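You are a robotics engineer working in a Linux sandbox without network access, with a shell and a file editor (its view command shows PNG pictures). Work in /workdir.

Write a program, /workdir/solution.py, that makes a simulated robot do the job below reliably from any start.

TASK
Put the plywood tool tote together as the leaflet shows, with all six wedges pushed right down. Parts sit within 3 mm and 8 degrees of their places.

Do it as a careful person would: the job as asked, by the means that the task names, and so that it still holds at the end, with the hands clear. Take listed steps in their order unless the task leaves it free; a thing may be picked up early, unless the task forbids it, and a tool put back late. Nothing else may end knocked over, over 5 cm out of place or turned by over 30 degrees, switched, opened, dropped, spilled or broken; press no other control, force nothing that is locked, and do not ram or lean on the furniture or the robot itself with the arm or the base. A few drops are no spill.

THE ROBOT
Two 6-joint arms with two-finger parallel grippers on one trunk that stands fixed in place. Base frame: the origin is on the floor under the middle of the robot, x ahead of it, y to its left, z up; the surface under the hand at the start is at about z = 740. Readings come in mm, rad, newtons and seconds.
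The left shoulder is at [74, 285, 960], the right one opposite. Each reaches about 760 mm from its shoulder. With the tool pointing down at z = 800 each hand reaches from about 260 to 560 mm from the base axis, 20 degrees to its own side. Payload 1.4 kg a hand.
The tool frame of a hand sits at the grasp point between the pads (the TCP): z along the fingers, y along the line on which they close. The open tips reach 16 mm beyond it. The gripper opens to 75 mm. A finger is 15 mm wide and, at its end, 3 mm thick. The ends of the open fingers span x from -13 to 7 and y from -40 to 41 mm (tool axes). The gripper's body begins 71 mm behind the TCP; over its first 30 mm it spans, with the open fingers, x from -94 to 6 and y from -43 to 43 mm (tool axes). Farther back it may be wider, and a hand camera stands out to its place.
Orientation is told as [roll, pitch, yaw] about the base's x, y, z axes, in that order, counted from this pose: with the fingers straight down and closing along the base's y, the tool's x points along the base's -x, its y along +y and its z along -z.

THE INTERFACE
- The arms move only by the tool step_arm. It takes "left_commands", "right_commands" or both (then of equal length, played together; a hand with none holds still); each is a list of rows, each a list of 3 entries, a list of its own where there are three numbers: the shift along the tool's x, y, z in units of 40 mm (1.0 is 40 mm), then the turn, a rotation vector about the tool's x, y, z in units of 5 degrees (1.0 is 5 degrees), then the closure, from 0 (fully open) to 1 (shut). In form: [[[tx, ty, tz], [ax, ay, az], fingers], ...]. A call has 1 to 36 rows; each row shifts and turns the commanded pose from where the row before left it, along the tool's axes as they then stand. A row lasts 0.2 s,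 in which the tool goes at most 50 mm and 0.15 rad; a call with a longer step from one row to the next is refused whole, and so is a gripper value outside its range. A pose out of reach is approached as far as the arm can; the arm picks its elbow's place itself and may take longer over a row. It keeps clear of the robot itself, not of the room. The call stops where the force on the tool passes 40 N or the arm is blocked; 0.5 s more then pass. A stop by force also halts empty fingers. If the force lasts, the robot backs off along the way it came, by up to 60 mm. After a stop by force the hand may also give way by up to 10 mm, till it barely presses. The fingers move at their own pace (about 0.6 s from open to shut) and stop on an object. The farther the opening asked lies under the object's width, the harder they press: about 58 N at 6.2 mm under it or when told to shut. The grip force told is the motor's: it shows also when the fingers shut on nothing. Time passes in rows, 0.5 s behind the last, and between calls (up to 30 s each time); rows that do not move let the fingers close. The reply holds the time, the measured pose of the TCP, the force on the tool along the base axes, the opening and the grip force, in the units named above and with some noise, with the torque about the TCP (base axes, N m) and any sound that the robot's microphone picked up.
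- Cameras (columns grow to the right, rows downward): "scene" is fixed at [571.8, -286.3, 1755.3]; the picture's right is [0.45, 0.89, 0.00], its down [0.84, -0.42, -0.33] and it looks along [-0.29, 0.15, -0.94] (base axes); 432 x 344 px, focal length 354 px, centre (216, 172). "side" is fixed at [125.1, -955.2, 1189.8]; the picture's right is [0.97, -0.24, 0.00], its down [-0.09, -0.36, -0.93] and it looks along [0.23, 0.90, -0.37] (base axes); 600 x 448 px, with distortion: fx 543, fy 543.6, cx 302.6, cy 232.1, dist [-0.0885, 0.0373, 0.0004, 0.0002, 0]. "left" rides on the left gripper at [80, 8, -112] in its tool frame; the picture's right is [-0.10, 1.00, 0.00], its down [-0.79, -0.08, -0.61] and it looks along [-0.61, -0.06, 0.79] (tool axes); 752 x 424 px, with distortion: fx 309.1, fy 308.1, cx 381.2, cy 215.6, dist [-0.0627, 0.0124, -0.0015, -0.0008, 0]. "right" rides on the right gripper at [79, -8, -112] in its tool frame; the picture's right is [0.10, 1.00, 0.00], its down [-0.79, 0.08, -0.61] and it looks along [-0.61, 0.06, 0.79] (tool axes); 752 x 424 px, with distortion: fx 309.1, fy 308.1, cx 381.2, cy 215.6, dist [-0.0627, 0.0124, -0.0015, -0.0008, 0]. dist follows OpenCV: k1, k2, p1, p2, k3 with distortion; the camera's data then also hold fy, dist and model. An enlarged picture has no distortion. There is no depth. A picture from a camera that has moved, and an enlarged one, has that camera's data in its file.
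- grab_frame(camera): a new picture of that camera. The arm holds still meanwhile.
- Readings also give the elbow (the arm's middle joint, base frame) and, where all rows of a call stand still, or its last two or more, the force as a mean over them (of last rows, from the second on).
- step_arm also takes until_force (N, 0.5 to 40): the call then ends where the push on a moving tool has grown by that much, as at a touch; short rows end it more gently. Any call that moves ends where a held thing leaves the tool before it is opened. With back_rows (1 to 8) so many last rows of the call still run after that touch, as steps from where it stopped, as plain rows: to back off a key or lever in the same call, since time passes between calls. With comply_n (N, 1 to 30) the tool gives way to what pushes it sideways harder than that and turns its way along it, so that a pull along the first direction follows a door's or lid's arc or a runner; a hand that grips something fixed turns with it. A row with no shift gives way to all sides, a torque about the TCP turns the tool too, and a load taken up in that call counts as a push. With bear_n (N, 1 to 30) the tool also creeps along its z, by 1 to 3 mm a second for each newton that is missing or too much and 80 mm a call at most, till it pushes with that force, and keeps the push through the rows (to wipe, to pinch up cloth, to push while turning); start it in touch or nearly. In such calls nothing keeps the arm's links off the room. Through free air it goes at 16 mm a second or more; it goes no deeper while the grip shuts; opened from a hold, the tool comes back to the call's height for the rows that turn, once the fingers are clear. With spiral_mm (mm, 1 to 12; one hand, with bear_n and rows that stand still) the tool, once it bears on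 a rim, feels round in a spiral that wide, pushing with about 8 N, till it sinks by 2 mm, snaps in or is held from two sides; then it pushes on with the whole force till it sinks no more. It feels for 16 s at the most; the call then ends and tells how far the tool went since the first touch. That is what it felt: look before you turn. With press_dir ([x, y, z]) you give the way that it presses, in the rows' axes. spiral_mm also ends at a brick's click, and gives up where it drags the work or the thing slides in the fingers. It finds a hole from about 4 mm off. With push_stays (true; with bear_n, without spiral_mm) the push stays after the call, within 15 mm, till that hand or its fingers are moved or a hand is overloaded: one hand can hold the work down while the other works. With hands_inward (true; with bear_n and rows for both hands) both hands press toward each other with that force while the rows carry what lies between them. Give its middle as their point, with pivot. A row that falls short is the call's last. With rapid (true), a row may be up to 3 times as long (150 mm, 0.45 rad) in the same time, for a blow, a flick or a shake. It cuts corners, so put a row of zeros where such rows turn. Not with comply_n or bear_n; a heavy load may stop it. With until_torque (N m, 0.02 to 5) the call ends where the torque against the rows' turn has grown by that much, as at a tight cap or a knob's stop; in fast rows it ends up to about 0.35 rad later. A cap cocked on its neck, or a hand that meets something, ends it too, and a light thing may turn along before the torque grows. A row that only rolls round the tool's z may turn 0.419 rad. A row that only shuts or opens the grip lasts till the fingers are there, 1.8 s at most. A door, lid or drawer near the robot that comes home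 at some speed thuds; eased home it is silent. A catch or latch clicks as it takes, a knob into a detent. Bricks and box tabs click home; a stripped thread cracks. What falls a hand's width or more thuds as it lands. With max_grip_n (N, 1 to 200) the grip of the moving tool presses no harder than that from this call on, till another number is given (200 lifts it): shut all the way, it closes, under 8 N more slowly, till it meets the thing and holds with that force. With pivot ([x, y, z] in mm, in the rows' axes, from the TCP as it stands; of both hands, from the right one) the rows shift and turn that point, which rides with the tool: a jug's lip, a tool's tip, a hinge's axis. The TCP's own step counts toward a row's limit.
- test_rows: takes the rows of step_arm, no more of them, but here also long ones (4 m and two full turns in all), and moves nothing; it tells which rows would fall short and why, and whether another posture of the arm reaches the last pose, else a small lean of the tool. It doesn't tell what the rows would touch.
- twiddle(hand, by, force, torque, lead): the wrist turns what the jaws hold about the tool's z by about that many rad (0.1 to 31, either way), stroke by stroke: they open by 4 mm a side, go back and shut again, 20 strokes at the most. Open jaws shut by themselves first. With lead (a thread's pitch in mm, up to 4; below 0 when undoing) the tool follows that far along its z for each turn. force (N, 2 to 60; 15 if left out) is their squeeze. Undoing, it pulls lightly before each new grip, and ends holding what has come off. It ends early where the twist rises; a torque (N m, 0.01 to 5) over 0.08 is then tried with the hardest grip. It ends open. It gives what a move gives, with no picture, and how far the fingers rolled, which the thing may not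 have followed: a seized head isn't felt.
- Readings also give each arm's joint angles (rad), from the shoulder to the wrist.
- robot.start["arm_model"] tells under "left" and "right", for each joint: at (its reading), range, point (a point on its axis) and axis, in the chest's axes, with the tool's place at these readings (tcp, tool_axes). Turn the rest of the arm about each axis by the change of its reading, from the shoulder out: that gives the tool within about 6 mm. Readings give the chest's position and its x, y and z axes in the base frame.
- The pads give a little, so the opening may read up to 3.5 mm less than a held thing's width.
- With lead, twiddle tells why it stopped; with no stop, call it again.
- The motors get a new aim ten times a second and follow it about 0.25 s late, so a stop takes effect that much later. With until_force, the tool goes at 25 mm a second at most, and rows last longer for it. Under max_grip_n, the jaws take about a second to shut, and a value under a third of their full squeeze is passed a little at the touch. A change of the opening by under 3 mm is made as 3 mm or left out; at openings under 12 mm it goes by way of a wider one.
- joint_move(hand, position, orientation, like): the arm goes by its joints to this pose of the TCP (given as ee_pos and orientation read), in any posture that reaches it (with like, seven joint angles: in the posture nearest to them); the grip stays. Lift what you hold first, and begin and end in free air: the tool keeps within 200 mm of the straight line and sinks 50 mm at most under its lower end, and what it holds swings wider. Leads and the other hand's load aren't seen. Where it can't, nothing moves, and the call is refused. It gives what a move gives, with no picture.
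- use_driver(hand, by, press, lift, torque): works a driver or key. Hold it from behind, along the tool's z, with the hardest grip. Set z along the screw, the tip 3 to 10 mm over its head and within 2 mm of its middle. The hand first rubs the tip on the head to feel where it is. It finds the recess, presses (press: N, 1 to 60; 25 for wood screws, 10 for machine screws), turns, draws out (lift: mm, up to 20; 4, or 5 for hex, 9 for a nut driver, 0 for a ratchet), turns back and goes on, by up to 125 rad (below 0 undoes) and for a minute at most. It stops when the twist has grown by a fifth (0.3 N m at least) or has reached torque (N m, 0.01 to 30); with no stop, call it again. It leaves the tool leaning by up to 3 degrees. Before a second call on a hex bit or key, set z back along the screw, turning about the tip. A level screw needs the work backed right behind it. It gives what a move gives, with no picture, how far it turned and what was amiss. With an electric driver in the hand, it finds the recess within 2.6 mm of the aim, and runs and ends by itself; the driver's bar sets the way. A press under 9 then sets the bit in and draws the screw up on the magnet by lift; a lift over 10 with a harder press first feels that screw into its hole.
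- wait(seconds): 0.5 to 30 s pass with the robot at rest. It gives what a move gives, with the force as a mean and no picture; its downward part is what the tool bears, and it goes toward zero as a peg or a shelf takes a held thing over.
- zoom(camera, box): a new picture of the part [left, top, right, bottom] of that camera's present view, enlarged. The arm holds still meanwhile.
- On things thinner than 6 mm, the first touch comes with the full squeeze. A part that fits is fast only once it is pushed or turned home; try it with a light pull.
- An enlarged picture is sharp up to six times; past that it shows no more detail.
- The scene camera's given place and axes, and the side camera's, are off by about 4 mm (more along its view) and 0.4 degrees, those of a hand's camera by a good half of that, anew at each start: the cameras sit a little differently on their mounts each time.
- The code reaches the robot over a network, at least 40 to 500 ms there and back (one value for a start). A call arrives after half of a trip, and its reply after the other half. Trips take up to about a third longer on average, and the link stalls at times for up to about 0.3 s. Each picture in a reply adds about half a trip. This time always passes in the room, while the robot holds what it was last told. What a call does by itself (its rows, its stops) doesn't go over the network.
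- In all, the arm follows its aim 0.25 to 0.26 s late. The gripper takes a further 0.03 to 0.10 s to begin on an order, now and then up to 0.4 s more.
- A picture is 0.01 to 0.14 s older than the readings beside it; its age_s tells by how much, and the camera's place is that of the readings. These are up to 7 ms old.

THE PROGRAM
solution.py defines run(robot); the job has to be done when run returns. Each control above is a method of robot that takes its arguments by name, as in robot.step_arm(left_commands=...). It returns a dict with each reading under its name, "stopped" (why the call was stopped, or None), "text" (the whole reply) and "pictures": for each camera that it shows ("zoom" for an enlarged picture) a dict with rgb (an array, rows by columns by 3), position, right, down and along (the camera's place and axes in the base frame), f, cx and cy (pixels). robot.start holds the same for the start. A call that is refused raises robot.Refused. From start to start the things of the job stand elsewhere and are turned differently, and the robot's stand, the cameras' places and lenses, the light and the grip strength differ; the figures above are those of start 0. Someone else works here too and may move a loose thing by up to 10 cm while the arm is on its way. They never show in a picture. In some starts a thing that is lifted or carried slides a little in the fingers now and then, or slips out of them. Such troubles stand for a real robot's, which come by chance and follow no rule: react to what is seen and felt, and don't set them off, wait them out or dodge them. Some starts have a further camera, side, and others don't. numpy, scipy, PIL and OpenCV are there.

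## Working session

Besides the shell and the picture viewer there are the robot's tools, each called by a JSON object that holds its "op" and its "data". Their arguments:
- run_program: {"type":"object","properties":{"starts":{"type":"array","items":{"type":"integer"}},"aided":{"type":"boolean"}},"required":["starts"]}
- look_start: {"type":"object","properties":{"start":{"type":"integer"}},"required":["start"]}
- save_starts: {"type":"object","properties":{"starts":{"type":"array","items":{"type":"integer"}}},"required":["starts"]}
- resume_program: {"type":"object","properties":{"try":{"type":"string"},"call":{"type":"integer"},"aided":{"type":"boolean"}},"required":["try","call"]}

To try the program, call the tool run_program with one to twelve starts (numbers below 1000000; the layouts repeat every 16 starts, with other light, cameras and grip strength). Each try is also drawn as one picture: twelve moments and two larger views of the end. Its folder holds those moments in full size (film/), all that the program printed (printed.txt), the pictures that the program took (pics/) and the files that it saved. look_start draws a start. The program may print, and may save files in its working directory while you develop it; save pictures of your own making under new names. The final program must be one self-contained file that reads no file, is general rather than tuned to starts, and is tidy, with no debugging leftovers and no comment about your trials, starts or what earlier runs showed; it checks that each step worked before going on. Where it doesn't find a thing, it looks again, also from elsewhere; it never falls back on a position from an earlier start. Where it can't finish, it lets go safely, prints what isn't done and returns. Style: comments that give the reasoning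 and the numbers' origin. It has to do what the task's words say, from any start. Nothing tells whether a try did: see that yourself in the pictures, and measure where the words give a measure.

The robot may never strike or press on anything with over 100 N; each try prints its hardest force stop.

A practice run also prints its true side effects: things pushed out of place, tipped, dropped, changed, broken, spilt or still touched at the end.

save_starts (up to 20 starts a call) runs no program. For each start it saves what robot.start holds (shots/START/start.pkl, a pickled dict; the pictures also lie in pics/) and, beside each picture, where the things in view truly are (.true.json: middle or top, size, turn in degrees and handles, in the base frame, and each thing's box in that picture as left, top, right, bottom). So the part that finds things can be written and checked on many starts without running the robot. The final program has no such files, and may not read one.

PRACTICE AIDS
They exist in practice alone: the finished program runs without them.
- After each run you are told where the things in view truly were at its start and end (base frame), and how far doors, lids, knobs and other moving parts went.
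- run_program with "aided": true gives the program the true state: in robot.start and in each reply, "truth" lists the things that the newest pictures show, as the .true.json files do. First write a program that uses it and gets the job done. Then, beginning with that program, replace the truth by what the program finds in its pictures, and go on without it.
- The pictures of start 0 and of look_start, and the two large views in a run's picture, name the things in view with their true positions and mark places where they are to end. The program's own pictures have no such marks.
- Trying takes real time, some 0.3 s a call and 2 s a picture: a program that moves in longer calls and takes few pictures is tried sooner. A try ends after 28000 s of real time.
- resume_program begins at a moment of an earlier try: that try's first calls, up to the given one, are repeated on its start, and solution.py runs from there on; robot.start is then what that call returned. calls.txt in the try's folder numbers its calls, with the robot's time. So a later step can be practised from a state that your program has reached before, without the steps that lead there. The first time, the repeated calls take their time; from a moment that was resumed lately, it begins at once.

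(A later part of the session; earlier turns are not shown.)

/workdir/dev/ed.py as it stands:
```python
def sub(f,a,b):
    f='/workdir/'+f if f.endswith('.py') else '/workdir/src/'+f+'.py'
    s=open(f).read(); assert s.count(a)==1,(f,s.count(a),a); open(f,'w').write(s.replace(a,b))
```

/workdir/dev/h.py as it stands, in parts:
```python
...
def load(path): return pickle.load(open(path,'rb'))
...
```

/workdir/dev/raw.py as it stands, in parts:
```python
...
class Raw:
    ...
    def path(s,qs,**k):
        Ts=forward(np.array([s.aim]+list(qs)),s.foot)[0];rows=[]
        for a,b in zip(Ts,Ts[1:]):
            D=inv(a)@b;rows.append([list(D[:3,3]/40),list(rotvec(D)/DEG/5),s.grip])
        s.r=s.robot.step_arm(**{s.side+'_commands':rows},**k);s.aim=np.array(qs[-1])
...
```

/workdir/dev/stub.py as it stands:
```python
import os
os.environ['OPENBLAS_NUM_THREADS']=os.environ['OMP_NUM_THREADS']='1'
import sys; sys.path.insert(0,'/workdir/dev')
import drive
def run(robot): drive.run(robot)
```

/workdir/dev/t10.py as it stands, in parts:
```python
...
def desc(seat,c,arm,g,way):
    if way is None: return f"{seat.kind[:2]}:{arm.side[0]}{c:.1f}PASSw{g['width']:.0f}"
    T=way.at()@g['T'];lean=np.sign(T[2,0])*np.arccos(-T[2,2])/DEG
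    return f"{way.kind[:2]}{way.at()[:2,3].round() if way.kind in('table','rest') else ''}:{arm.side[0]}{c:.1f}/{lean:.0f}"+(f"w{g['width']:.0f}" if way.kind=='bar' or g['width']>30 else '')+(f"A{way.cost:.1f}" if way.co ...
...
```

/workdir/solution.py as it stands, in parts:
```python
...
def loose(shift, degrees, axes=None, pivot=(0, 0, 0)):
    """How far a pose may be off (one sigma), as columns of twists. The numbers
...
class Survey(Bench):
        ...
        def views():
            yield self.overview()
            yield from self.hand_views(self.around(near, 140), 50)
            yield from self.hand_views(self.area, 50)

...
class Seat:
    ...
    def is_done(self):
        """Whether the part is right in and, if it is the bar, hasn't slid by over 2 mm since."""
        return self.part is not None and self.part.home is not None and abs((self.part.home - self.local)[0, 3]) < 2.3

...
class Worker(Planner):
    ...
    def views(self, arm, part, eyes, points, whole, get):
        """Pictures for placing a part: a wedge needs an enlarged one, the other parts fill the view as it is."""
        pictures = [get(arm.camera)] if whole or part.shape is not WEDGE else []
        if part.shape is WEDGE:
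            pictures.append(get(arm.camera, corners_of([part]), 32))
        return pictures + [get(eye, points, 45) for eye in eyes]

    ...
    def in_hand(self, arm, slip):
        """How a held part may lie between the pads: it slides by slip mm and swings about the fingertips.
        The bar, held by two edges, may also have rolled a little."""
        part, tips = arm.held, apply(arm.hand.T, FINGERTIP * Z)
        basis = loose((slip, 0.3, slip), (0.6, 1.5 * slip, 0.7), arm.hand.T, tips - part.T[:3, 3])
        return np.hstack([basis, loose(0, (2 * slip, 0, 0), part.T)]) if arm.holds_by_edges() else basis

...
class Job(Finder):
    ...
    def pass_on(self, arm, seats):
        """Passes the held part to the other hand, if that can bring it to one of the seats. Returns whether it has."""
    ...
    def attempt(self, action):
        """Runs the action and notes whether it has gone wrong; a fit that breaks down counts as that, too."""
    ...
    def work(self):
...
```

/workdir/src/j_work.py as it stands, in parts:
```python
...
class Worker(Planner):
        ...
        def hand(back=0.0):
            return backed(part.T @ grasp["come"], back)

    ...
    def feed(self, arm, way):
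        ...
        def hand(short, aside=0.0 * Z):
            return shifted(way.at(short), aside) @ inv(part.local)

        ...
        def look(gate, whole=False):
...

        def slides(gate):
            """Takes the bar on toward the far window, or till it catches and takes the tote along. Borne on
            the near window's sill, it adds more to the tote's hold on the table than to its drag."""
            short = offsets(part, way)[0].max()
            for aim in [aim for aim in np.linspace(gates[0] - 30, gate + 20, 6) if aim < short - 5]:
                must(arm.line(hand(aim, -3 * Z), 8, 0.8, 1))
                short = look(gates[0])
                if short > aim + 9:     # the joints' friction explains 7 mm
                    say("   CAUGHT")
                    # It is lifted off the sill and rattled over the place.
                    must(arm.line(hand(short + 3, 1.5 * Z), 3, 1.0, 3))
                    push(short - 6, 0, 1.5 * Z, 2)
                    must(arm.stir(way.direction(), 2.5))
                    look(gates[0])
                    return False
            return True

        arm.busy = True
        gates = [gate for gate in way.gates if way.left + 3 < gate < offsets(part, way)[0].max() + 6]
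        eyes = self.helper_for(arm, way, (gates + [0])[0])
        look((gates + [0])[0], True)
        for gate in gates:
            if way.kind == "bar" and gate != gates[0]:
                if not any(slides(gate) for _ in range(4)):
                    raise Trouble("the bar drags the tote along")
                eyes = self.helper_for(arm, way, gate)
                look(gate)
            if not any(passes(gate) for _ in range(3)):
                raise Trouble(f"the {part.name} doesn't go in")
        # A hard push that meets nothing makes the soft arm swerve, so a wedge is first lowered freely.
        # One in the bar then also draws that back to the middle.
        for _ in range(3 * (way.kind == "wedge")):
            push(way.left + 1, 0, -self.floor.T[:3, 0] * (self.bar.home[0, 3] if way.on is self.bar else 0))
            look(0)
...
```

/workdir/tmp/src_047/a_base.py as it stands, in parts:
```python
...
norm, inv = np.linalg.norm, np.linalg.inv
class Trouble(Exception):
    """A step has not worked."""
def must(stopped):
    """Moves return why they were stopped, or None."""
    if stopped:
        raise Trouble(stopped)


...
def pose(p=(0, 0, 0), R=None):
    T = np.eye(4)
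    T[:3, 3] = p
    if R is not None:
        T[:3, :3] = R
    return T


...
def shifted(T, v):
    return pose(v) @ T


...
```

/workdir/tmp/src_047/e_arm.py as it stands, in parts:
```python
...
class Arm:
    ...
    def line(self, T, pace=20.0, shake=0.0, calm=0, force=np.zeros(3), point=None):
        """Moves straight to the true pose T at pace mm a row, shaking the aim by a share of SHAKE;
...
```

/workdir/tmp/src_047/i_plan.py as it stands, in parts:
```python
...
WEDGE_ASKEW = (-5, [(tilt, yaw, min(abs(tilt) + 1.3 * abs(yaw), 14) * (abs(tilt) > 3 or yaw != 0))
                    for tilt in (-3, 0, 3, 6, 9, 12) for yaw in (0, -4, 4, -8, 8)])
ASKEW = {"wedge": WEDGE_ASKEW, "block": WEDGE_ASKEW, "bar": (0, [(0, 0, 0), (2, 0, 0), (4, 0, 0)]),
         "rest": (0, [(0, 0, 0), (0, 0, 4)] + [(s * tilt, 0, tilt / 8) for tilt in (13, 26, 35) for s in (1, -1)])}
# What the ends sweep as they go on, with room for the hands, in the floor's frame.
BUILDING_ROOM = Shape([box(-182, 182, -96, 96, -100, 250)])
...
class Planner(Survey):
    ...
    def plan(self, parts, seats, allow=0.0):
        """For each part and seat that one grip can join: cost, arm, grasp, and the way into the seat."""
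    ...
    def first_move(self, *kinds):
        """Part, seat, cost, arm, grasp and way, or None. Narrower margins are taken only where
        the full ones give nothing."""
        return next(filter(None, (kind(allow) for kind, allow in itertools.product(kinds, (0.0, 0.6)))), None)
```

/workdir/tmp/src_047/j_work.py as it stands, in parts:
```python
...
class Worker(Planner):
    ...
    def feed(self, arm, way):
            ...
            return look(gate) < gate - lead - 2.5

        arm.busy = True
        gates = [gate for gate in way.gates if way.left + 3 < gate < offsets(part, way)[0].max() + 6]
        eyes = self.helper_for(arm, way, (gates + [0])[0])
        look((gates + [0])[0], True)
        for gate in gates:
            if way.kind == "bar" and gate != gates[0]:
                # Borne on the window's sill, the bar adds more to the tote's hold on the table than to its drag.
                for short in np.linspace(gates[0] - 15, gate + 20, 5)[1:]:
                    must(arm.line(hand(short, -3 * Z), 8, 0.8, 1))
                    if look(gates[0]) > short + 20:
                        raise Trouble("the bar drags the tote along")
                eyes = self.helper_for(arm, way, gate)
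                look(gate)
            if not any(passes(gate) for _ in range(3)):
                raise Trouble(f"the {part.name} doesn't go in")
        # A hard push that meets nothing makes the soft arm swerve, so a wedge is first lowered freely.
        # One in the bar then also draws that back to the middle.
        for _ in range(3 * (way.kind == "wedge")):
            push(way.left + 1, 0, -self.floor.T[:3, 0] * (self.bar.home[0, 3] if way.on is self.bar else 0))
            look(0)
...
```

```bash
cd /workdir; python - <<'EOF'
import glob,re
for f in sorted(glob.glob('runs/0[2-5]*/log.txt')):
    L=open(f).read().splitlines(); cur=None
    for l in L:
        if '  way ' in l:
            if cur and len(cur)>1: print(f[5:-8],' '.join(cur))
            cur=[l.split('way bar')[1]] if 'way bar' in l else None
        elif cur is not None:
            m=re.search(r'   at \[\s*([-\d.]+)\s*\] \[\[(.*?)\]\] \[(.*?)\]',l)
            if m and 90<float(m[1])<243:
                b=[float(x) for x in m[2].split(',')]; a=[float(x) for x in m[3].split()]
                cur.append(f"{float(m[1]):.0f}({a[0]:.1f})")
            if 'TROUBLE' in l: cur.append('!'+l.split('TROUBLE')[1][5:18])
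    if cur and len(cur)>1: print(f[5:-8],' '.join(cur))
EOF
grep -n "def difference" -A6 src/a_base.py; P=runs/048_start312/pics; python - <<'EOF'
import json,numpy as np,glob
# roll of the hand about the bar's axis can't be read without the grasp; show the camera's right vector z as a proxy
for r,ns in (('048_start312',(770,773,859,862)),):
    for n in ns:
        j=json.load(open(glob.glob(f'/workdir/runs/{r}/pics/{n}_*.json')[0])); print(n,j['right'],j['down'],j['along'])
EOF
```

```text
023_start5  left 0 ask 0.0 233(0.2)
027_start3  left 0 ask 0.0 237(-0.7)
027_start7  left 0 ask 0.8 239(-0.3) !floor is not 
027_start7  left 0 ask 0.0 235(-0.3)
030_start7  left 0 ask 0.0 233(0.5) 188(0.9) 145(0.6) 101(0.9)
031_start13  left 0 ask 0.0 238(-0.1) 188(-0.0) 145(0.1) 100(-0.0)
031_start4  left 0 ask 0.0 239(-0.0) 190(-0.3) 147(-0.2) 104(0.1)
033_start16  left 0 ask 0.0 236(0.0) 187(0.2) 143(-0.2) 100(-0.2)
034_start22  left 0 ask 0.0 238(0.0) 190(-0.3) 146(0.4) 102(-0.1)
035_start44  left 0 ask 0.0 237(0.1) 190(-0.1) 145(0.2) 100(0.3)
036_start43  left 0 ask 0.4 238(-0.2) 193(-0.6) 145(-0.6) 104(-0.5)
036_start50  left 0 ask 0.0 237(-0.2) 189(-0.3) 146(-0.5) 103(-0.6)
036_start58  left 0 ask 0.0 243(0.2) 232(0.1) 189(0.3) 144(0.3) 100(-0.2)
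038_start31  left 0 ask 0.0 236(-0.5) 188(0.3) 144(-0.2) 101(-0.4)
038_start33  left 0 ask 0.0 238(-0.1) 189(-0.3) 144(0.4) 100(0.2)
038_start41  left 0 ask 0.0 235(0.4) 190(-0.2) 146(-0.4) 103(-0.4)
038_start56  left 0 ask 0.0 240(-0.2) 191(-0.4) 144(-0.1) 102(-0.2)
039_start46  left 0 ask 0.0 232(-0.0) 187(0.1) 145(-0.1) 101(-0.0)
039_start57  left 0 ask 0.0 238(0.2) 188(-0.0) 145(-0.1) 102(-0.7)
039_start66  left 0 ask 0.0 238(0.4) 188(-0.1) 144(-0.0) 101(-0.1)
039_start72  left 0 ask 0.0 233(0.2) 195(0.6) 144(-0.1) 102(0.6)
041_start48  left 0 ask 0.0 237(0.0) 187(-0.5) 142(0.2) 101(-0.4) !right hand ha !left hand has
041_start49  left 0 ask 0.0 237(-0.3) 189(-0.5) 146(-0.0) 101(-0.3)
041_start52  left 0 ask 0.4 233(-0.3) 188(-0.0) 144(0.0) 101(0.1)
041_start62  left 0 ask 0.0 236(-0.3) 190(0.2) 145(-0.1) 101(-0.1)
044_start204  left 0 ask 0.0 239(0.1) 188(-0.6) 144(0.1) 100(-0.2)
044_start220  left 0 ask 0.0 238(0.2) 187(-0.5) 144(0.0) 100(-0.1)
049_start312  left 0 ask 0.4 233(0.5) 190(0.7) 144(0.5) 103(0.3)
049_start324  left 0 ask 0.8 241(0.2) 232(0.4) !bar drags the
049_start324  left 0 ask 0.8 241(0.6) 229(0.8) !bar drags the
049_start324  left 0 ask 0.0 234(-0.3) 190(0.1) 146(0.1) 102(-0.0)
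050_start324  left 0 ask 0.8 239(0.4) 229(0.5) 229(0.3) 229(0.4) 229(0.4) 229(0.6) 229(0.5) 229(0.4) 229(0.4) !bar drags the !floor is not 
050_start324  left 0 ask 0.8 !floor is not 
050_start324  left 0 ask 0.8 !floor is not 
97:def difference(A, B):
98-    """The twist that takes pose B to pose A."""
99-    return np.r_[A[:3, 3] - B[:3, 3], rotvec(A[:3, :3] @ B[:3, :3].T)]
100-
101-
102-def heading(T):
103-    return np.arctan2(T[1, 0], T[0, 0])
770 [0.989, 0.1314, 0.0676] [0.0866, -0.886, 0.4555] [0.1198, -0.4447, -0.8876]
773 [0.9884, 0.1368, 0.0656] [0.0886, -0.8712, 0.4829] [0.1232, -0.4714, -0.8732]
859 [0.9841, 0.1338, 0.1171] [0.0932, -0.9489, 0.3015] [0.1514, -0.2858, -0.9463]
862 [0.9853, 0.1225, 0.119] [0.0814, -0.9494, 0.3031] [0.1502, -0.2889, -0.9455]
```

```bash
cd /workdir; python - <<'EOF'
import sys,re; sys.path.insert(0,'dev')
from ed import sub
s=open('src/j_work.py').read()
a=s.index('        def slides(gate):'); b=s.index('        arm.busy = True\n        gates = [gate')
open('src/j_work.py','w').write(s[:a]+s[b:])
sub('j_work','''                if not any(slides(gate) for _ in range(4)):
                    raise Trouble("the bar drags the tote along")
''','''                # Borne on the window's sill, the bar adds more to the tote's hold on the table than to its drag.
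                for short in np.linspace(gates[0] - 15, gate + 20, 5)[1:]:
                    must(arm.line(hand(short, -3 * Z), 8, 0.8, 1))
                    if look(gates[0]) > short + 20:
                        raise Trouble("the bar drags the tote along")
''')
sub('i_plan','''ASKEW = {"wedge": WEDGE_ASKEW, "block": WEDGE_ASKEW, "bar": (0, [(0, 0, 0), (2, 0, 0), (4, 0, 0)]),
''','''ASKEW = {"wedge": WEDGE_ASKEW, "block": WEDGE_ASKEW,
         "bar": (0, [(0, 0, 0), (2, 0, 0)]),        # rolled by 4.7 degrees it would jam in its window
''')
EOF
diff -r tmp/src_047 src | head -90; cat dev/t74.py; nproc
```

```text
diff -r tmp/src_047/f_find.py src/f_find.py
106a107,121
> def places_in_plane(picture, part, reach, keep=8):
>     """The best poses for a part that may have slid by reach, and turned, in the plane of its faces."""
>     face = np.sign(apply(inv(part.T), picture.camera.T[:3, 3])[1])
>     e = part.shape.edge[np.maximum(face * part.shape.edge[:, 7], face * part.shape.edge[:, 10]) > 0.99]
>     e = e[np.random.default_rng(0).permutation(len(e))[:110]]
>     middle = part.shape.middle * (1, 0, 1) + np.median(e[:, 1]) * Y
>     flat = pose(middle, rot(X * np.pi / 2))
>     points, along = apply(inv(flat), e[:, :3]), e[:, 3:6] @ flat[:3, :3]
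>     spins = np.arange(-np.pi, np.pi, 1.5 * GRID / part.shape.radius)
>     outlines = np.array([np.c_[points @ rot(Z * spin)[:2].T, np.arctan2(along[:, 1], along[:, 0]) + spin, 0 * e[:, 0]]
>                          for spin in spins])
>     matches = best_matches(picture, [part.T @ flat], reach * np.array([-1, 1, -1, 1]), outlines, keep)
>     return [part.T @ flat @ pose(place, rot(Z * spins[k])) @ inv(flat) for k, place in matches]
> 
> 
diff -r tmp/src_047/i_plan.py src/i_plan.py
115c115,116
< ASKEW = {"wedge": WEDGE_ASKEW, "block": WEDGE_ASKEW, "bar": (0, [(0, 0, 0), (2, 0, 0), (4, 0, 0)]),
---
> ASKEW = {"wedge": WEDGE_ASKEW, "block": WEDGE_ASKEW,
>          "bar": (0, [(0, 0, 0), (2, 0, 0)]),        # rolled by 4.7 degrees it would jam in its window
diff -r tmp/src_047/j_work.py src/j_work.py
117c117,121
<             self.watch(arm, [other.camera], points, True, 2)
---
>         eye = other.camera if corners else self.scene
>         fit = self.watch(arm, [eye], points, True, 2)
>         if part.shape in HOLDER_SLOTS and not fit.agrees([part], 25, 0.55):
>             self.seek_in_hand(arm, [fit.pictures[0], self.picture(eye)])
>         if corners:
119,120c123,130
<         else:
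<             self.watch(arm, [self.scene], points, True, 2)
---
> 
>     def seek_in_hand(self, arm, pictures):
>         """Places a panel that hangs by any part of it, at any angle. The last picture is the one from aside."""
>         part, wide = arm.held, self.in_hand(arm, 3)
>         places = [inv(arm.hand.T) @ T for T in places_in_plane(pictures[-1], part, 1.5 * part.shape.radius)]
>         self.place(pictures, part, [(local, wide) for local in [part.local] + places])
>         arm.lie = part.local
>         say("     sought in hand", (difference(inv(part.local @ arm.grasp["T"]), np.eye(4)) / SHIFT_TURN).round(1))
diff -r tmp/src_047/k_job.py src/k_job.py
259c259
<         options = [[arm.goal]] * (arm.tries <= 2) + (places if arm.tries <= 3 else places[::-1])
---
>         options = [[arm.goal]] * (arm.tries <= 2) + (places if arm.tries <= 3 else places[::-1]) * (arm.tries <= 6)
from t10 import *
for a in sys.argv[1:]:
    s,dx,da=[int(v) for v in a.split(',')]
    b=surveyed(s);b.steps=b.seats()
    for t in b.things:
        if t.parent is None: t.T=shifted(t.T,dx*X)
    for arm in b.arms: arm.error[0]+=dx+da
    b.table_top[:,0]+=dx
    dry(b,a,1)
2
```

```bash
cd /workdir; cat dev/t10.py
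```

```text
from h import *
offline()
def desc(seat,c,arm,g,way):
    if way is None: return f"{seat.kind[:2]}:{arm.side[0]}{c:.1f}PASSw{g['width']:.0f}"
    T=way.at()@g['T'];lean=np.sign(T[2,0])*np.arccos(-T[2,2])/DEG
    return f"{way.kind[:2]}{way.at()[:2,3].round() if way.kind in('table','rest') else ''}:{arm.side[0]}{c:.1f}/{lean:.0f}"+(f"w{g['width']:.0f}" if way.kind=='bar' or g['width']>30 else '')+(f"A{way.cost:.1f}" if way.cost else '')
def dry(b,s,slide=True):
    t0=time.time();out=[]
    while b.open_seats() and len(out)<25:
        move=b.first_move(b.tidying_move)
        if not move and slide:
            m=b.sliding_move(2.5 if any(x.part for x in b.steps[0]) else 1.0)
            if m: out.append(f'SLIDE{b.floor.T[:2,3].round()}{heading(b.floor.T)/DEG-90:.0f}>{m[3][:2,3].round()}{heading(m[3])/DEG-90:.0f}');b.floor.T=m[3];continue
        move=move or b.first_move(b.clearing_move,b.building_move)
        if not move: out.append('STUCK'+str([x.local[:3,3] for x in b.open_seats()]));break
        part,seat,c,arm,g,way=move
        out.append(desc(seat,c,arm,g,way));part.ride_on(seat.on if seat.on.shape else None);part.T=seat.at()
        if seat.kind not in('block','table','rest','holder'): seat.part=part;part.home=seat.local
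        if seat.kind=='end' and len(b.open_seats())==1:
            out+=[f'LOOSE{w.T[:3,3].round()}{w.T[:3,:3].round(1).tolist()}' for w in b.spare_parts(WEDGE) if w.parent is None]
    print(s,' '.join(out),round(time.time()-t0),'s',flush=True)
if __name__=='__main__':
  for s in [int(a) for a in sys.argv[2:]]:
    b=surveyed(s);b.steps=b.seats();dry(b,s,int(sys.argv[1]))
```

```bash
cd /workdir/dev; export OPENBLAS_NUM_THREADS=1 OMP_NUM_THREADS=1; (timeout 420 python t10.py 1 2 4 7 8 10 13 > ../tmp/d1.txt 2>&1 &) ; timeout 420 python t10.py 1 11 14 9 15 0 6 > ../tmp/d2.txt 2>&1; sleep 20; grep -hv "^\[" ../tmp/d1.txt ../tmp/d2.txt | sed -E 's/ (bl|we|si|di|en):[lr][^ ]*//g'
```

```text
2 SLIDE[518.  44.]-9>[494.   8.]-0 ba:l2.6/20w20 71 s
4 SLIDE[546.  39.]5>[536.  16.]0 re[582. 457.]:l4.0/-20A0.5 ba:l0.8PASSw20 81 s
7 re[ 505. -511.]:r3.9/-20A0.5 ba:r3.4/-30w20A0.4 61 s
8 ta[480. 377.]:l1.5/-15 SLIDE[ 521. -186.]-13>[514. -74.]1 re[ 535. -648.]:r3.5/0A0.5 ba:r3.0/0w20A0.4 74 s
10 ta[477. 508.]:l1.3/-55 SLIDE[530. -18.]-11>[495.  -5.]-0 re[520. 510.]:l2.9/-10A0.5 ba:l3.0/-30w20A0.4 77 s
11 SLIDE[532.  34.]6>[512.   9.]1 ba:r4.7/20w20A0.4 63 s
14 ta[ 446. -472.]:r4.7/-10 SLIDE[528. 104.]-11>[490.  47.]-1 re[479. 555.]:l2.9/-10A0.5 ba:l2.6/0w20 68 s
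9 SLIDE[458. 159.]-0>[440.  84.]-0 ba:l1.6/0w20 62 s
15 ta[410. 509.]:l1.8/-5 SLIDE[453.  -7.]1>[490.   2.]1 ta[ 409. -542.]:r2.3/-5A1.0 ta[ 563. -509.]:r1.8/-55A0.2 ba:l2.5/20w20 91 s
0 ta[502.  97.]:l4.4/-20 SLIDE[ 372. -174.]4>[370. -94.]-0 ba:r0.9/10w20 103 s
```

```bash
cd /workdir; pkill -f t10.py; grep -hv "^\[" tmp/d1.txt | tail -1 | sed -E 's/ (bl|we|si|di|en):[lr][^ ]*//g'; grep -c PASSING runs/0[2-4]*/log.txt | grep -v ":0"; for f in $(grep -l "===== bar.*PASS" runs/0[2-4]*/log.txt); do echo $f; grep -E "===== (bar|rest)|PASSING|TROUBLE|SLIDE|left at" $f | sed -n '/===== bar.*PASS/,$p' | head -6 | cut -c1-130; done; cat > dev/t82.py <<'EOF'
from t10 import *
for run,ck in (('049_start324',734),):
    job=load(f'/workdir/runs/{run}/ck_{ck}.pkl')
    for allow in (0,0.6):
        t=time.time();p=job.plan([job.bar],job.steps[4],allow)
        print(allow,[desc(k[1],*v) for k,v in p.items()],round(time.time()-t))
    for dy in (-60,-40,-20,20):
      for dx in (0,-12):
        T=job.floor.T;job.floor.T=shifted(T,dy*Y+dx*X)
        print(dx,dy,job.floor.T[:2,3].round(),[[desc(k[1],*v) for k,v in job.plan([job.bar],job.steps[4],a).items()] for a in (0,0.6)]);job.floor.T=T
    m=job.first_move(job.building_move);print(desc(*m[1:]))
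EOF
cd dev; python t82.py
```

```text
10 ta[477. 508.]:l1.3/-55 SLIDE[530. -18.]-11>[495.  -5.]-0 re[520. 510.]:l2.9/-10A0.5 ba:l3.0/-30w20A0.4 77 s
runs/034_start22/log.txt:1
runs/034_start25/log.txt:1
runs/037_start56/log.txt:2
runs/038_start33/log.txt:1
0 [] 0
0.6 [] 0
0 -60 [525. -41.] [['ba:l2.8/-30w20'], ['ba:l2.8/-30w20']]
-12 -60 [513. -41.] [['ba:l2.6/-30w20'], ['ba:l2.6/-30w20']]
0 -40 [525. -21.] [['ba:l3.2/-30w20A0.4'], ['ba:l3.2/-30w20A0.4']]
-12 -40 [513. -21.] [['ba:l2.8/-30w20'], ['ba:l2.8/-30w20']]
0 -20 [525.  -1.] [['ba:l3.6/-30w20A0.4'], ['ba:l3.6/-30w20A0.4']]
-12 -20 [513.  -1.] [['ba:l3.1/-30w20A0.4'], ['ba:l3.1/-30w20A0.4']]
0 20 [525.  39.] [[], []]
-12 20 [513.  39.] [[], []]
ba:l0.6PASSw20
```

```bash
cd /workdir; cat > dev/e7.py <<'EOF'
arm=[a for a in job.arms if a.held][0]
hp=Job.take_next
def tn(self):
    if self.steps[4][0].is_done() or self.steps[4][1].is_done(): raise SystemError('bar done')
    return hp(self)
Job.take_next=tn
say('PASS?',job.attempt(lambda: job.pass_on(arm,job.steps[4])))
job.work()
EOF
cat > dev/cfg.py <<'EOF'
OV=True
TROUBLES=3
DROP={}
RESUME='/workdir/runs/049_start324/ck_744.pkl'
EXP='/workdir/dev/e7.py'
EOF
cp dev/stub.py solution.py
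```

```text
(no output)
```

{"op": "resume_program", "data": {"try": "049_start324", "call": 744}}

```text
start 324: the program ran to its end; ended at 1345 s after 110 calls; force stops 0; side effects: none; picture: runs/051_start324/film.png
truly, at the start (base frame, mm): tote floor middle [551.0, 44.0, 758.0], turned -85.0 degrees; handle bar middle [688.0, -6.0, 767.0], turned -88.0 degrees; tote end middle [537.0, 385.0, 824.0], turned 0.0 degrees; tote side middle [537.0, 330.0, 776.0], turned 0.0 degrees; tote divider middle [537.0, 275.0, 776.0], turned 0.0 degrees; tote end middle [571.0, -401.0, 824.0], turned 12.0 degrees; tote side middle [560.0, -347.0, 776.0], turned 12.0 degrees; tote divider middle [549.0, -293.0, 776.0], turned 12.0 degrees; wedge middle [451.0, 124.0, 763.0], turned 41.0 degrees; wedge middle [448.0, 28.0, 763.0], turned 16.0 degrees; wedge middle [450.0, -19.0, 763.0], turned -17.0 degrees; wedge middle [418.0, -16.0, 770.0], turned -89.0 degrees; wedge middle [454.0, -90.0, 763.0], turned -28.0 degrees; wedge middle [420.0, -108.0, 770.0], turned -89.0 degrees; wedge block middle [418.0, 7.0, 754.0], turned -89.0 degrees; left panel holder middle [537.0, 330.0, 752.0], turned -90.0 degrees
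truly, at the end (base frame, mm): tote floor middle [523.0, 22.0, 758.0], turned -90.0 degrees; handle bar middle [523.0, 22.0, 866.0], turned -90.0 degrees; tote end middle [522.0, 128.0, 815.0], turned 0.0 degrees; tote side middle [467.0, 22.0, 803.0], turned -90.0 degrees; tote divider middle [522.0, 56.0, 803.0], turned 0.0 degrees; tote end middle [523.0, -82.0, 815.0], turned 0.0 degrees; tote side middle [578.0, 23.0, 803.0], turned 90.0 degrees; tote divider middle [522.0, -12.0, 803.0], turned 0.0 degrees; wedge middle [552.0, 138.0, 778.0], turned 90.0 degrees; wedge middle [400.0, 81.0, 770.0], turned 94.0 degrees; wedge middle [493.0, 138.0, 778.0], turned -90.0 degrees; wedge middle [408.0, -10.0, 770.0], turned -85.0 degrees; wedge block middle [405.0, 13.0, 754.0], turned -85.0 degrees; handle rest middle [688.0, -6.0, 749.0], turned -88.0 degrees; left panel holder middle [537.0, 329.0, 752.0], turned -90.0 degrees; right panel holder middle [560.0, -347.0, 752.0], turned -78.0 degrees
Hitch: the bar is not where it should be.
SystemError: bar done
```

```bash
cd /workdir; cp tmp/solution_047.py solution.py; cut -c1-200 runs/051_start324/log.txt | head -90
```

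```text
[ 744 1173.5]   PASSING [ 513.  133. 1039.] [-18.  12. 141. -70. -19.  67.] w 20.0
[ 746 1180.4]   fit 0746_1 l 0.3s floor:[-3.2,1.2,0.0][0.0,0.0,0.3] rest:[0.9,-0.8,0.0][0.0,0.0,-0.4] holde:[-0.0,-1.4,0.0][0.0,0.0,0.1] end:[-3.6,1.5,0.0][-0.4,0.0,0.3] side:[-2.6,0.9,-0.1][-0.0,-0.2
[ 746 1180.4]      in hand [ 2.1  0.1  1.6  0.5 -1.6  1.1] (149, 0.7449664429530202)
[ 749 1186.0]   fit 0749_2 r 0.1s holde:[-0.5,-1.4,0.0][0.0,0.0,0.2] bar:[0.4,1.4,-0.1][-0.2,0.0,0.0] | bar121/28
[ 749 1186.0] TROUBLE the bar is not where it should be
[ 749 1186.0] PASS? None
[ 749 1186.0] CHECKPOINT 749 cpu 4
[ 752 1188.7]   fit 0752_3 lr 0.9s block:[-0.8,-0.7,0.0][0.0,0.0,0.2] holde:[0.7,-1.8,0.0][0.0,0.0,-0.0] side:[-0.2,1.2,0.0][0.0,0.2,0.0] divid:[-0.2,1.3,0.1][0.7,-0.0,-0.2] wedge:[0.0,1.1,-0.1][0.0,0
[ 752 1188.7]      in hand [ 2.1  0.1  1.8  0.2 -4.   0.2] (421, 0.9002375296912114)
[ 757 1201.8]   fit 0757_4 s 0.2s end:[-0.4,1.1,0.0][-0.1,-0.0,0.1] side:[-0.4,1.0,-0.1][-0.0,0.0,-0.0] divid:[-0.3,1.1,-0.1][0.1,-0.0,0.1] | flo70/81
[ 758 1201.8]   fit 0758_5 s 0.2s  | flo70/87 blo169/99
[ 759 1201.8]   fit 0759_6 s 0.1s  | flo23/87 res107/99
[ 760 1201.8]   fit 0760_7 s 0.1s  | flo17/71 hol286/96
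[ 761 1201.8]   fit 0761_8 s 0.0s holde:[-0.2,1.4,0.0][0.0,0.0,-0.0] | hol286/96
[ 761 1201.8] CHECKPOINT 761 cpu 6
[ 763 1206.7]   fit 0763_9 l 0.1s bar:[-0.4,-0.6,-9.1][-1.4,3.6,-0.2] | bar123/76
[ 763 1206.7]      in hand [ 2.4  0.1  1.4  0.1 -7.9  0.1] (123, 0.7642276422764228)
[ 765 1206.7]   fit 0765_0 ls 0.1s bar:[-2.3,-1.0,0.4][0.1,0.2,-0.1] | bar384/88
[ 765 1206.7]      in hand [ 0.6  0.   3.1  0.2 -8.1 -0. ] (384, 0.8802083333333334)
[ 766 1209.3]   way rest left 4 ask 1.195950084031793
[ 767 1209.3]   fit 0767_1 l 0.0s  | bar125/82
[ 767 1209.3]      in hand [ 0.5 -0.   3.4  0.3 -8.1  0.1] (125, 0.824)
[ 767 1209.3]    at [25.  23.7] [[-1.8, 1.8, 0.0], [-1.8, 1.2, 0.0]] [ 0.9 -0.5 -0.2] bias [ 0.  0. -0.  0. -0.  0.]
[ 769 1212.1]   fit 0769_2 l 0.0s holde:[0.3,-1.0,0.0][0.0,0.0,-0.2] bar:[-0.4,1.1,1.7][0.0,-0.6,0.4] | bar125/78
[ 769 1212.1]      in hand [ 0.6 -0.1  3.3  0.2 -7.6  0.4] (125, 0.776)
[ 769 1212.1]    at [4.9 4.4] [[2.6, -0.9, 0.0], [2.6, 0.2, 0.0]] [-0.  -0.2  0.5] bias [ 0.  0. -0.  0. -0.  0.]
[ 773 1216.4]   fit 0773_3 l 0.1s bar:[0.5,0.3,-4.0][-0.3,0.2,-0.3] | bar203/81
[ 773 1216.4]    left at [0.3 0.7] [[1.7, -0.6, 0.0], [1.7, 0.1, 0.0]] [-0.1  0.2  0.3] (203, 0.8078817733990148)
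[ 773 1216.4] CHECKPOINT 773 cpu 7
[ 773 1216.4] ===== bar [524.  19. 866.] part [556. 552. 748.] left 0.9 PASS w 20.0
[ 773 1216.4]       route sag 0 False
[ 775 1221.5]   fit 0775_4 l 0.1s  | 
[ 777 1224.0]   fit 0777_5 l 0.1s  | 
[ 779 1226.8]   fit 0779_6 l 0.1s  | 
[ 779 1226.8] take miss 0.9 [ 1.75  0.04 -0.42 -0.22  0.19 -0.11]
[ 780 1228.3] gap 19.2
[ 782 1230.4]   fit 0782_7 l 0.1s  | bar157/87
[ 782 1230.4]      in hand [ 1.6 -0.   0.1 -0.1 -0.2 -0.2] (157, 0.8726114649681529)
[ 782 1230.4]   PASSING [ 464.  220. 1098.] [-24.  -6. 150. -65.  16.  89.] w 20.0
[ 784 1236.9]   fit 0784_8 l 0.2s rest:[-1.1,0.8,0.0][0.0,0.0,-0.3] divid:[0.8,-1.6,-0.1][-0.0,-0.0,-0.4] side:[0.5,-0.9,0.0][0.0,-0.4,-0.2] wedge:[0.9,-0.8,-0.0][0.0,0.0,-0.3] bar:[6.2,2.9,0.3][-0.2,
[ 784 1236.9]      in hand [ 0.8  0.3 -1.1  0.3 -2.2 -0.2] (178, 0.7528089887640449)
[ 786 1243.6]   fit 0786_9 r 0.0s bar:[-0.6,1.6,0.0][-0.1,-0.0,-0.0] | bar119/97
[ 788 1246.0]   fit 0788_0 r 0.0s  | bar121/95
[ 791 1251.3]   fit 0791_1 r 0.0s  | bar120/96
[ 791 1251.3] take miss 0.6 [ 0.44 -0.59  1.49 -0.02  0.15  0.02]
[ 792 1252.7] gap 19.6
[ 795 1255.3]   fit 0795_2 r 0.0s  | bar98/88
[ 795 1255.3]      in hand [ 0.5 -0.1  1.5 -0.2 -0.  -0.2] (98, 0.8775510204081632)
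[ 795 1255.3]       route sag 0 True
[ 796 1262.7] CHECKPOINT 796 cpu 13
[ 796 1262.7]       route sag 0 True
[ 798 1269.2]   fit 0798_3 r 0.0s  | bar98/100
[ 798 1269.2]      in hand [ 0.5 -0.1  1.5 -0.   0.1 -0. ] (98, 1.0)
[ 798 1269.2]       route sag 0 True
[ 799 1272.2]   way bar left 0 ask 0.4
[ 801 1277.3]   fit 0801_4 l 0.3s floor:[-0.3,-1.2,0.0][0.0,0.0,0.1] block:[0.6,-1.2,0.0][0.0,0.0,0.0] side:[-0.5,-1.1,-0.0][-0.0,-0.1,0.1] end:[0.1,-1.3,0.0][0.0,0.0,0.0] side:[-0.3,-1.0,-0.0][-0.0,0
[ 801 1277.3] doubt with other 0.5376492933143013
[ 803 1277.3]   fit 0803_5 rl 0.2s  | flo15/100 bar223/99
[ 803 1277.3]      in hand [ 0.6 -0.   1.3 -0.3  0.1 -0.2] (223, 0.9910313901345291)
[ 803 1277.3]    at [264.4] [[0.0, -1.0, -0.7]] [-0.6  0.9 -0.1] bias [-0.   0.  -0.1 -0.   0.  -0. ]
[ 806 1281.3]   fit 0806_6 rl 0.3s  | flo15/100 bar220/98
[ 806 1281.3]      in hand [ 0.7 -0.   1.1 -0.3  0.  -0.2] (220, 0.9772727272727273)
[ 806 1281.3]    at [252.5] [[0.0, 0.5, 0.7]] [-0.1  0.  -0. ] bias [-0.   0.  -0.1 -0.   0.  -0. ]
[ 809 1284.9]   fit 0809_7 rl 0.2s floor:[-0.3,1.2,0.0][0.0,0.0,-0.0] side:[-0.3,1.0,0.0][0.0,0.0,-0.1] end:[-0.3,1.5,0.0][-0.2,-0.0,-0.0] side:[-0.4,1.1,0.0][0.0,-0.0,-0.1] divid:[-0.4,1.7,-0.0][0.5,
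[ 809 1284.9]      in hand [ 0.6  0.   1.1 -0.5  1.1 -0.4] (199, 0.949748743718593)
[ 809 1284.9]    at [244.4] [[0.0, 1.9, 13.0]] [ 0.3  1.9 -0.7] bias [-0.   0.  -0.1 -0.   0.  -0. ]
[ 811 1292.5]    stirred 2.5 [-1.9 -0.   6. ]
[ 813 1292.5]   fit 0813_8 rl 0.3s bar:[0.5,-0.4,-1.0][-0.5,-0.1,-0.1] | bar243/95
[ 813 1292.5]      in hand [ 0.7 -0.   1.1 -0.5  1.6 -0.4] (243, 0.9465020576131687)
[ 813 1292.5]    at [232.5] [[0.0, -0.6, -1.3]] [ 0.4 -0.2  0.1] bias [-0.   0.  -0.1 -0.   0.  -0. ]
[ 816 1295.9]   fit 0816_9 rl 0.3s right:[-1.3,0.6,-0.4][0.1,0.1,0.1] bar:[-1.7,0.6,0.9][0.6,-0.0,0.2] | bar332/95
[ 816 1295.9]      in hand [ 0.8 -0.   0.9 -0.4  1.1 -0.3] (332, 0.9457831325301205)
[ 816 1295.9]    at [189.1] [[0.0, 0.1, -2.5]] [ 0.6 -1.5 -0.7] bias [-0.   0.  -0.1 -0.   0.  -0. ]
[ 819 1299.2]   fit 0819_0 rl 0.3s bar:[-0.2,-0.1,1.6][0.6,-0.2,0.2] | bar368/95
[ 819 1299.2]      in hand [ 0.9 -0.1  0.9 -0.3  0.5 -0.2] (368, 0.9510869565217391)
[ 819 1299.2]    at [148.3] [[0.0, 0.4, -3.3]] [ 0.3 -1.2 -0.6] bias [-0.   0.  -0.1 -0.   0.  -0. ]
[ 822 1302.4]   fit 0822_1 rl 0.3s divid:[-0.1,1.1,-0.0][1.1,0.0,0.0] bar:[0.5,-0.3,-1.2][-0.6,0.1,-0.2] | flo28/61 bar255/97
[ 822 1302.4]      in hand [ 0.8 -0.   1.  -0.3  1.  -0.3] (255, 0.9725490196078431)
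[ 822 1302.4]    at [100.6] [[0.0, 1.1, -1.2]] [ 0.4 -0.4 -0.5] bias [-0.   0.  -0.1 -0.   0.  -0. ]
[ 825 1305.7]   fit 0825_2 rl 0.4s  | flo31/90 bar231/97
[ 825 1305.7]      in hand [ 0.7 -0.   0.9 -0.4  1.3 -0.3] (231, 0.974025974025974)
[ 825 1305.7]    at [61.8] [[0.0, 2.1, -0.5]] [ 0.3 -0.2 -0.7] bias [-0.   0.  -0.1 -0.   0.  -0. ]
[ 827 1309.3]   fit 0827_3 l 0.2s block:[1.2,-0.5,0.0][0.0,0.0,0.4] holde:[0.4,1.3,0.0][0.0,0.0,0.4] divid:[0.2,-1.0,0.1][-0.1,-0.0,-0.2] side:[0.9,-0.5,-0.1][-0.0,0.3,-0.0] divid:[0.9,0.6,-0.0][0.5,0
[ 827 1309.3] doubt with other 0.3945416427237176
[ 829 1309.3]   fit 0829_4 rl 0.6s block:[-1.0,0.2,0.0][0.0,0.0,-0.3] holde:[-0.0,-1.5,0.0][0.0,0.0,-0.3] bar:[0.0,0.3,1.1][0.2,0.0,0.0] | flo75/89 bar240/95
[ 829 1309.3]      in hand [ 0.4  0.   1.4 -0.5  1.1 -0.3] (240, 0.95)
[ 829 1309.3]    at [61.2] [[0.0, 0.6, -2.7]] [ 0.4 -0.5 -0.3] bias [-0.   0.  -0.1 -0.   0.  -0. ]
[ 832 1313.6]   fit 0832_5 rl 0.6s  | flo72/82 bar216/95
[ 832 1313.6]      in hand [ 0.5  0.   1.4 -0.6  0.8 -0.3] (216, 0.9490740740740741)
[ 832 1313.6]    at [44.8] [[0.0, 1.0, -1.9]] [ 0.3 -0.3 -0.3] bias [-0.   0.  -0.1 -0.   0.  -0. ]
```

```bash
cd /workdir; python - <<'EOF'
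import sys,re; sys.path.insert(0,'dev')
from ed import sub
sub('j_work','''        pictures = self.views(arm, part, [], None, whole, self.picture)
        fit = self.fit(pictures, {part: loose(*play, part.T)} if part.parent and part.home is None else {}, 3)
''','''        free = {part: loose(*play, part.T)} if part.parent and part.home is None else {}
        if part is arm.other.held:      # it may have sagged in those fingers
            free = {part: self.in_hand(arm.other, 3 if whole else 1)}
        fit = self.fit(self.views(arm, part, [], None, whole, self.picture), free, 3)
''')
EOF
cat > dev/e7.py <<'EOF'
arm=[a for a in job.arms if a.held][0]
say('PASS?',job.attempt(lambda: job.pass_on(arm,job.steps[4])))
EOF
cat > dev/cfg.py <<'EOF'
OV='keep'
TROUBLES=3
DROP={}
RESUME='/workdir/runs/049_start324/ck_744.pkl'
EXP='/workdir/dev/e7.py'
EOF
cp dev/stub.py solution.py
```

```text
(no output)
```

{"op": "resume_program", "data": {"try": "049_start324", "call": 744}}

```text
start 324: the program ran to its end; ended at 1204 s after 15 calls; force stops 0; side effects: tote handle is still touched; picture: runs/052_start324/film.png
truly, at the start (base frame, mm): tote floor middle [551.0, 44.0, 758.0], turned -85.0 degrees; handle bar middle [688.0, -6.0, 767.0], turned -88.0 degrees; tote end middle [537.0, 385.0, 824.0], turned 0.0 degrees; tote side middle [537.0, 330.0, 776.0], turned 0.0 degrees; tote divider middle [537.0, 275.0, 776.0], turned 0.0 degrees; tote end middle [571.0, -401.0, 824.0], turned 12.0 degrees; tote side middle [560.0, -347.0, 776.0], turned 12.0 degrees; tote divider middle [549.0, -293.0, 776.0], turned 12.0 degrees; wedge middle [451.0, 124.0, 763.0], turned 41.0 degrees; wedge middle [448.0, 28.0, 763.0], turned 16.0 degrees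; wedge middle [450.0, -19.0, 763.0], turned -17.0 degrees; wedge middle [418.0, -16.0, 770.0], turned -89.0 degrees; wedge middle [454.0, -90.0, 763.0], turned -28.0 degrees; wedge middle [420.0, -108.0, 770.0], turned -89.0 degrees; wedge block middle [418.0, 7.0, 754.0], turned -89.0 degrees; left panel holder middle [537.0, 330.0, 752.0], turned -90.0 degrees
truly, at the end (base frame, mm): tote floor middle [523.0, 19.0, 758.0], turned -90.0 degrees; handle bar middle [516.0, 8.0, 1071.0], turned -95.0 degrees; tote end middle [522.0, 124.0, 815.0], turned 0.0 degrees; tote side middle [467.0, 19.0, 803.0], turned -90.0 degrees; tote divider middle [522.0, 53.0, 803.0], turned 0.0 degrees; tote end middle [523.0, -86.0, 815.0], turned 0.0 degrees; tote side middle [578.0, 19.0, 803.0], turned 90.0 degrees; tote divider middle [523.0, -15.0, 803.0], turned 0.0 degrees; wedge middle [552.0, 135.0, 778.0], turned 90.0 degrees; wedge middle [400.0, 81.0, 770.0], turned 94.0 degrees; wedge middle [493.0, 135.0, 778.0], turned -90.0 degrees; wedge middle [408.0, -10.0, 770.0], turned -85.0 degrees; wedge block middle [405.0, 13.0, 754.0], turned -85.0 degrees; handle rest middle [688.0, -6.0, 749.0], turned -88.0 degrees; left panel holder middle [537.0, 329.0, 752.0], turned -90.0 degrees; right panel holder middle [560.0, -347.0, 752.0], turned -78.0 degrees
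```

```bash
cd /workdir; cut -c1-200 runs/052_start324/log.txt | head -40
cat > dev/e8.py <<'EOF'
# the end is taken by its top while the program believes in the planned grip
take=Worker.take;done=[]
def tk(self,arm,part,grasp,lift):
    if done: return take(self,arm,part,grasp,lift)
    done.append(1)
    g=grasp.copy();up=pose((11,0,70));g['T']=g['come']=up@grasp['T'];g['depth']=12
    take(self,arm,part,g,lift)
    must(arm.line(shifted(arm.hand.T,20*Z),6))
    arm.grasp=grasp.copy();arm.lie=part.local=inv(grasp['T']);say('DEV: believes the planned grip')
Worker.take=tk
hp=Job.take_next
def tn(self):
    if all(s.is_done() for s in self.steps[0]): raise SystemError('ends done')
    return hp(self)
Job.take_next=tn
job.work()
EOF
cat > dev/cfg.py <<'EOF'
OV='keep'
TROUBLES=4
DROP={}
RESUME='/workdir/runs/049_start324/ck_264.pkl'
EXP='/workdir/dev/e8.py'
EOF
```

```text
[ 744 1173.5]   PASSING [ 513.  133. 1039.] [-18.  12. 141. -70. -19.  67.] w 20.0
[ 746 1180.2]   fit 0746_1 l 0.2s floor:[-2.9,1.0,0.0][0.0,0.0,0.4] holde:[0.5,-1.5,0.0][0.0,0.0,0.2] end:[-3.6,1.5,0.0][-0.6,0.0,0.4] side:[-2.4,0.4,-0.1][-0.0,-0.2,0.3] divid:[-2.9,0.6,0.1][0.4,-0.0
[ 746 1180.2]      in hand [1.6 0.2 1.2 0.2 0.4 0.5] (155, 0.8516129032258064)
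[ 749 1185.4]   fit 0749_2 r 0.1s holde:[-0.2,-1.5,0.0][0.0,0.0,-0.1] bar:[1.6,2.7,-0.9][-0.0,0.1,0.1] | bar121/94
[ 751 1187.9]   fit 0751_3 r 0.1s holde:[-0.3,-1.2,0.0][0.0,0.0,-0.2] | bar121/97
[ 754 1193.3]   fit 0754_4 r 0.1s  | bar120/92
[ 754 1193.3] take miss 0.83 [ 1.63 -0.92  0.44  0.28  0.14 -0.08]
[ 755 1194.8] gap 19.6
[ 758 1197.5]   fit 0758_5 r 0.1s  | bar98/93
[ 758 1197.5]      in hand [ 1.5 -0.   0.6  0.   0.4 -0.2] (98, 0.9285714285714286)
[ 758 1197.5]       route sag 0 True
[ 759 1204.3] PASS? True
```

{"op": "resume_program", "data": {"try": "049_start324", "call": 264}}

```text
start 324: the program ran to its end; ended at 538 s after 76 calls; force stops 0; side effects: none; picture: runs/053_start324/film.png
truly, at the start (base frame, mm): tote floor middle [551.0, 44.0, 758.0], turned -85.0 degrees; handle bar middle [688.0, -6.0, 767.0], turned -88.0 degrees; tote end middle [537.0, 385.0, 824.0], turned 0.0 degrees; tote side middle [537.0, 330.0, 776.0], turned 0.0 degrees; tote divider middle [537.0, 275.0, 776.0], turned 0.0 degrees; tote end middle [571.0, -401.0, 824.0], turned 12.0 degrees; tote side middle [560.0, -347.0, 776.0], turned 12.0 degrees; tote divider middle [549.0, -293.0, 776.0], turned 12.0 degrees; wedge middle [451.0, 124.0, 763.0], turned 41.0 degrees; wedge middle [448.0, 28.0, 763.0], turned 16.0 degrees; wedge middle [450.0, -19.0, 763.0], turned -17.0 degrees; wedge middle [418.0, -16.0, 770.0], turned -89.0 degrees; wedge middle [454.0, -90.0, 763.0], turned -28.0 degrees; wedge middle [420.0, -108.0, 770.0], turned -89.0 degrees; wedge block middle [418.0, 7.0, 754.0], turned -89.0 degrees; left panel holder middle [537.0, 330.0, 752.0], turned -90.0 degrees
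truly, at the end (base frame, mm): tote floor middle [536.0, 27.0, 758.0], turned -86.0 degrees; handle bar middle [531.0, 455.0, 748.0], turned 2.0 degrees; tote end middle [529.0, 131.0, 815.0], turned 4.0 degrees; tote side middle [537.0, 330.0, 776.0], turned 0.0 degrees; tote divider middle [537.0, 275.0, 776.0], turned 0.0 degrees; tote end middle [543.0, -78.0, 815.0], turned 3.0 degrees; tote side middle [560.0, -347.0, 776.0], turned 12.0 degrees; tote divider middle [549.0, -293.0, 776.0], turned 12.0 degrees; wedge middle [397.0, 127.0, 770.0], turned 95.0 degrees; wedge middle [401.0, 81.0, 770.0], turned 94.0 degrees; wedge middle [404.0, 35.0, 770.0], turned -84.0 degrees; wedge middle [408.0, -11.0, 770.0], turned -85.0 degrees; wedge middle [412.0, -56.0, 770.0], turned -85.0 degrees; wedge middle [415.0, -102.0, 770.0], turned -85.0 degrees; wedge block middle [406.0, 12.0, 754.0], turned -85.0 degrees; handle rest middle [688.0, -6.0, 749.0], turned -88.0 degrees
SystemError: ends done
```

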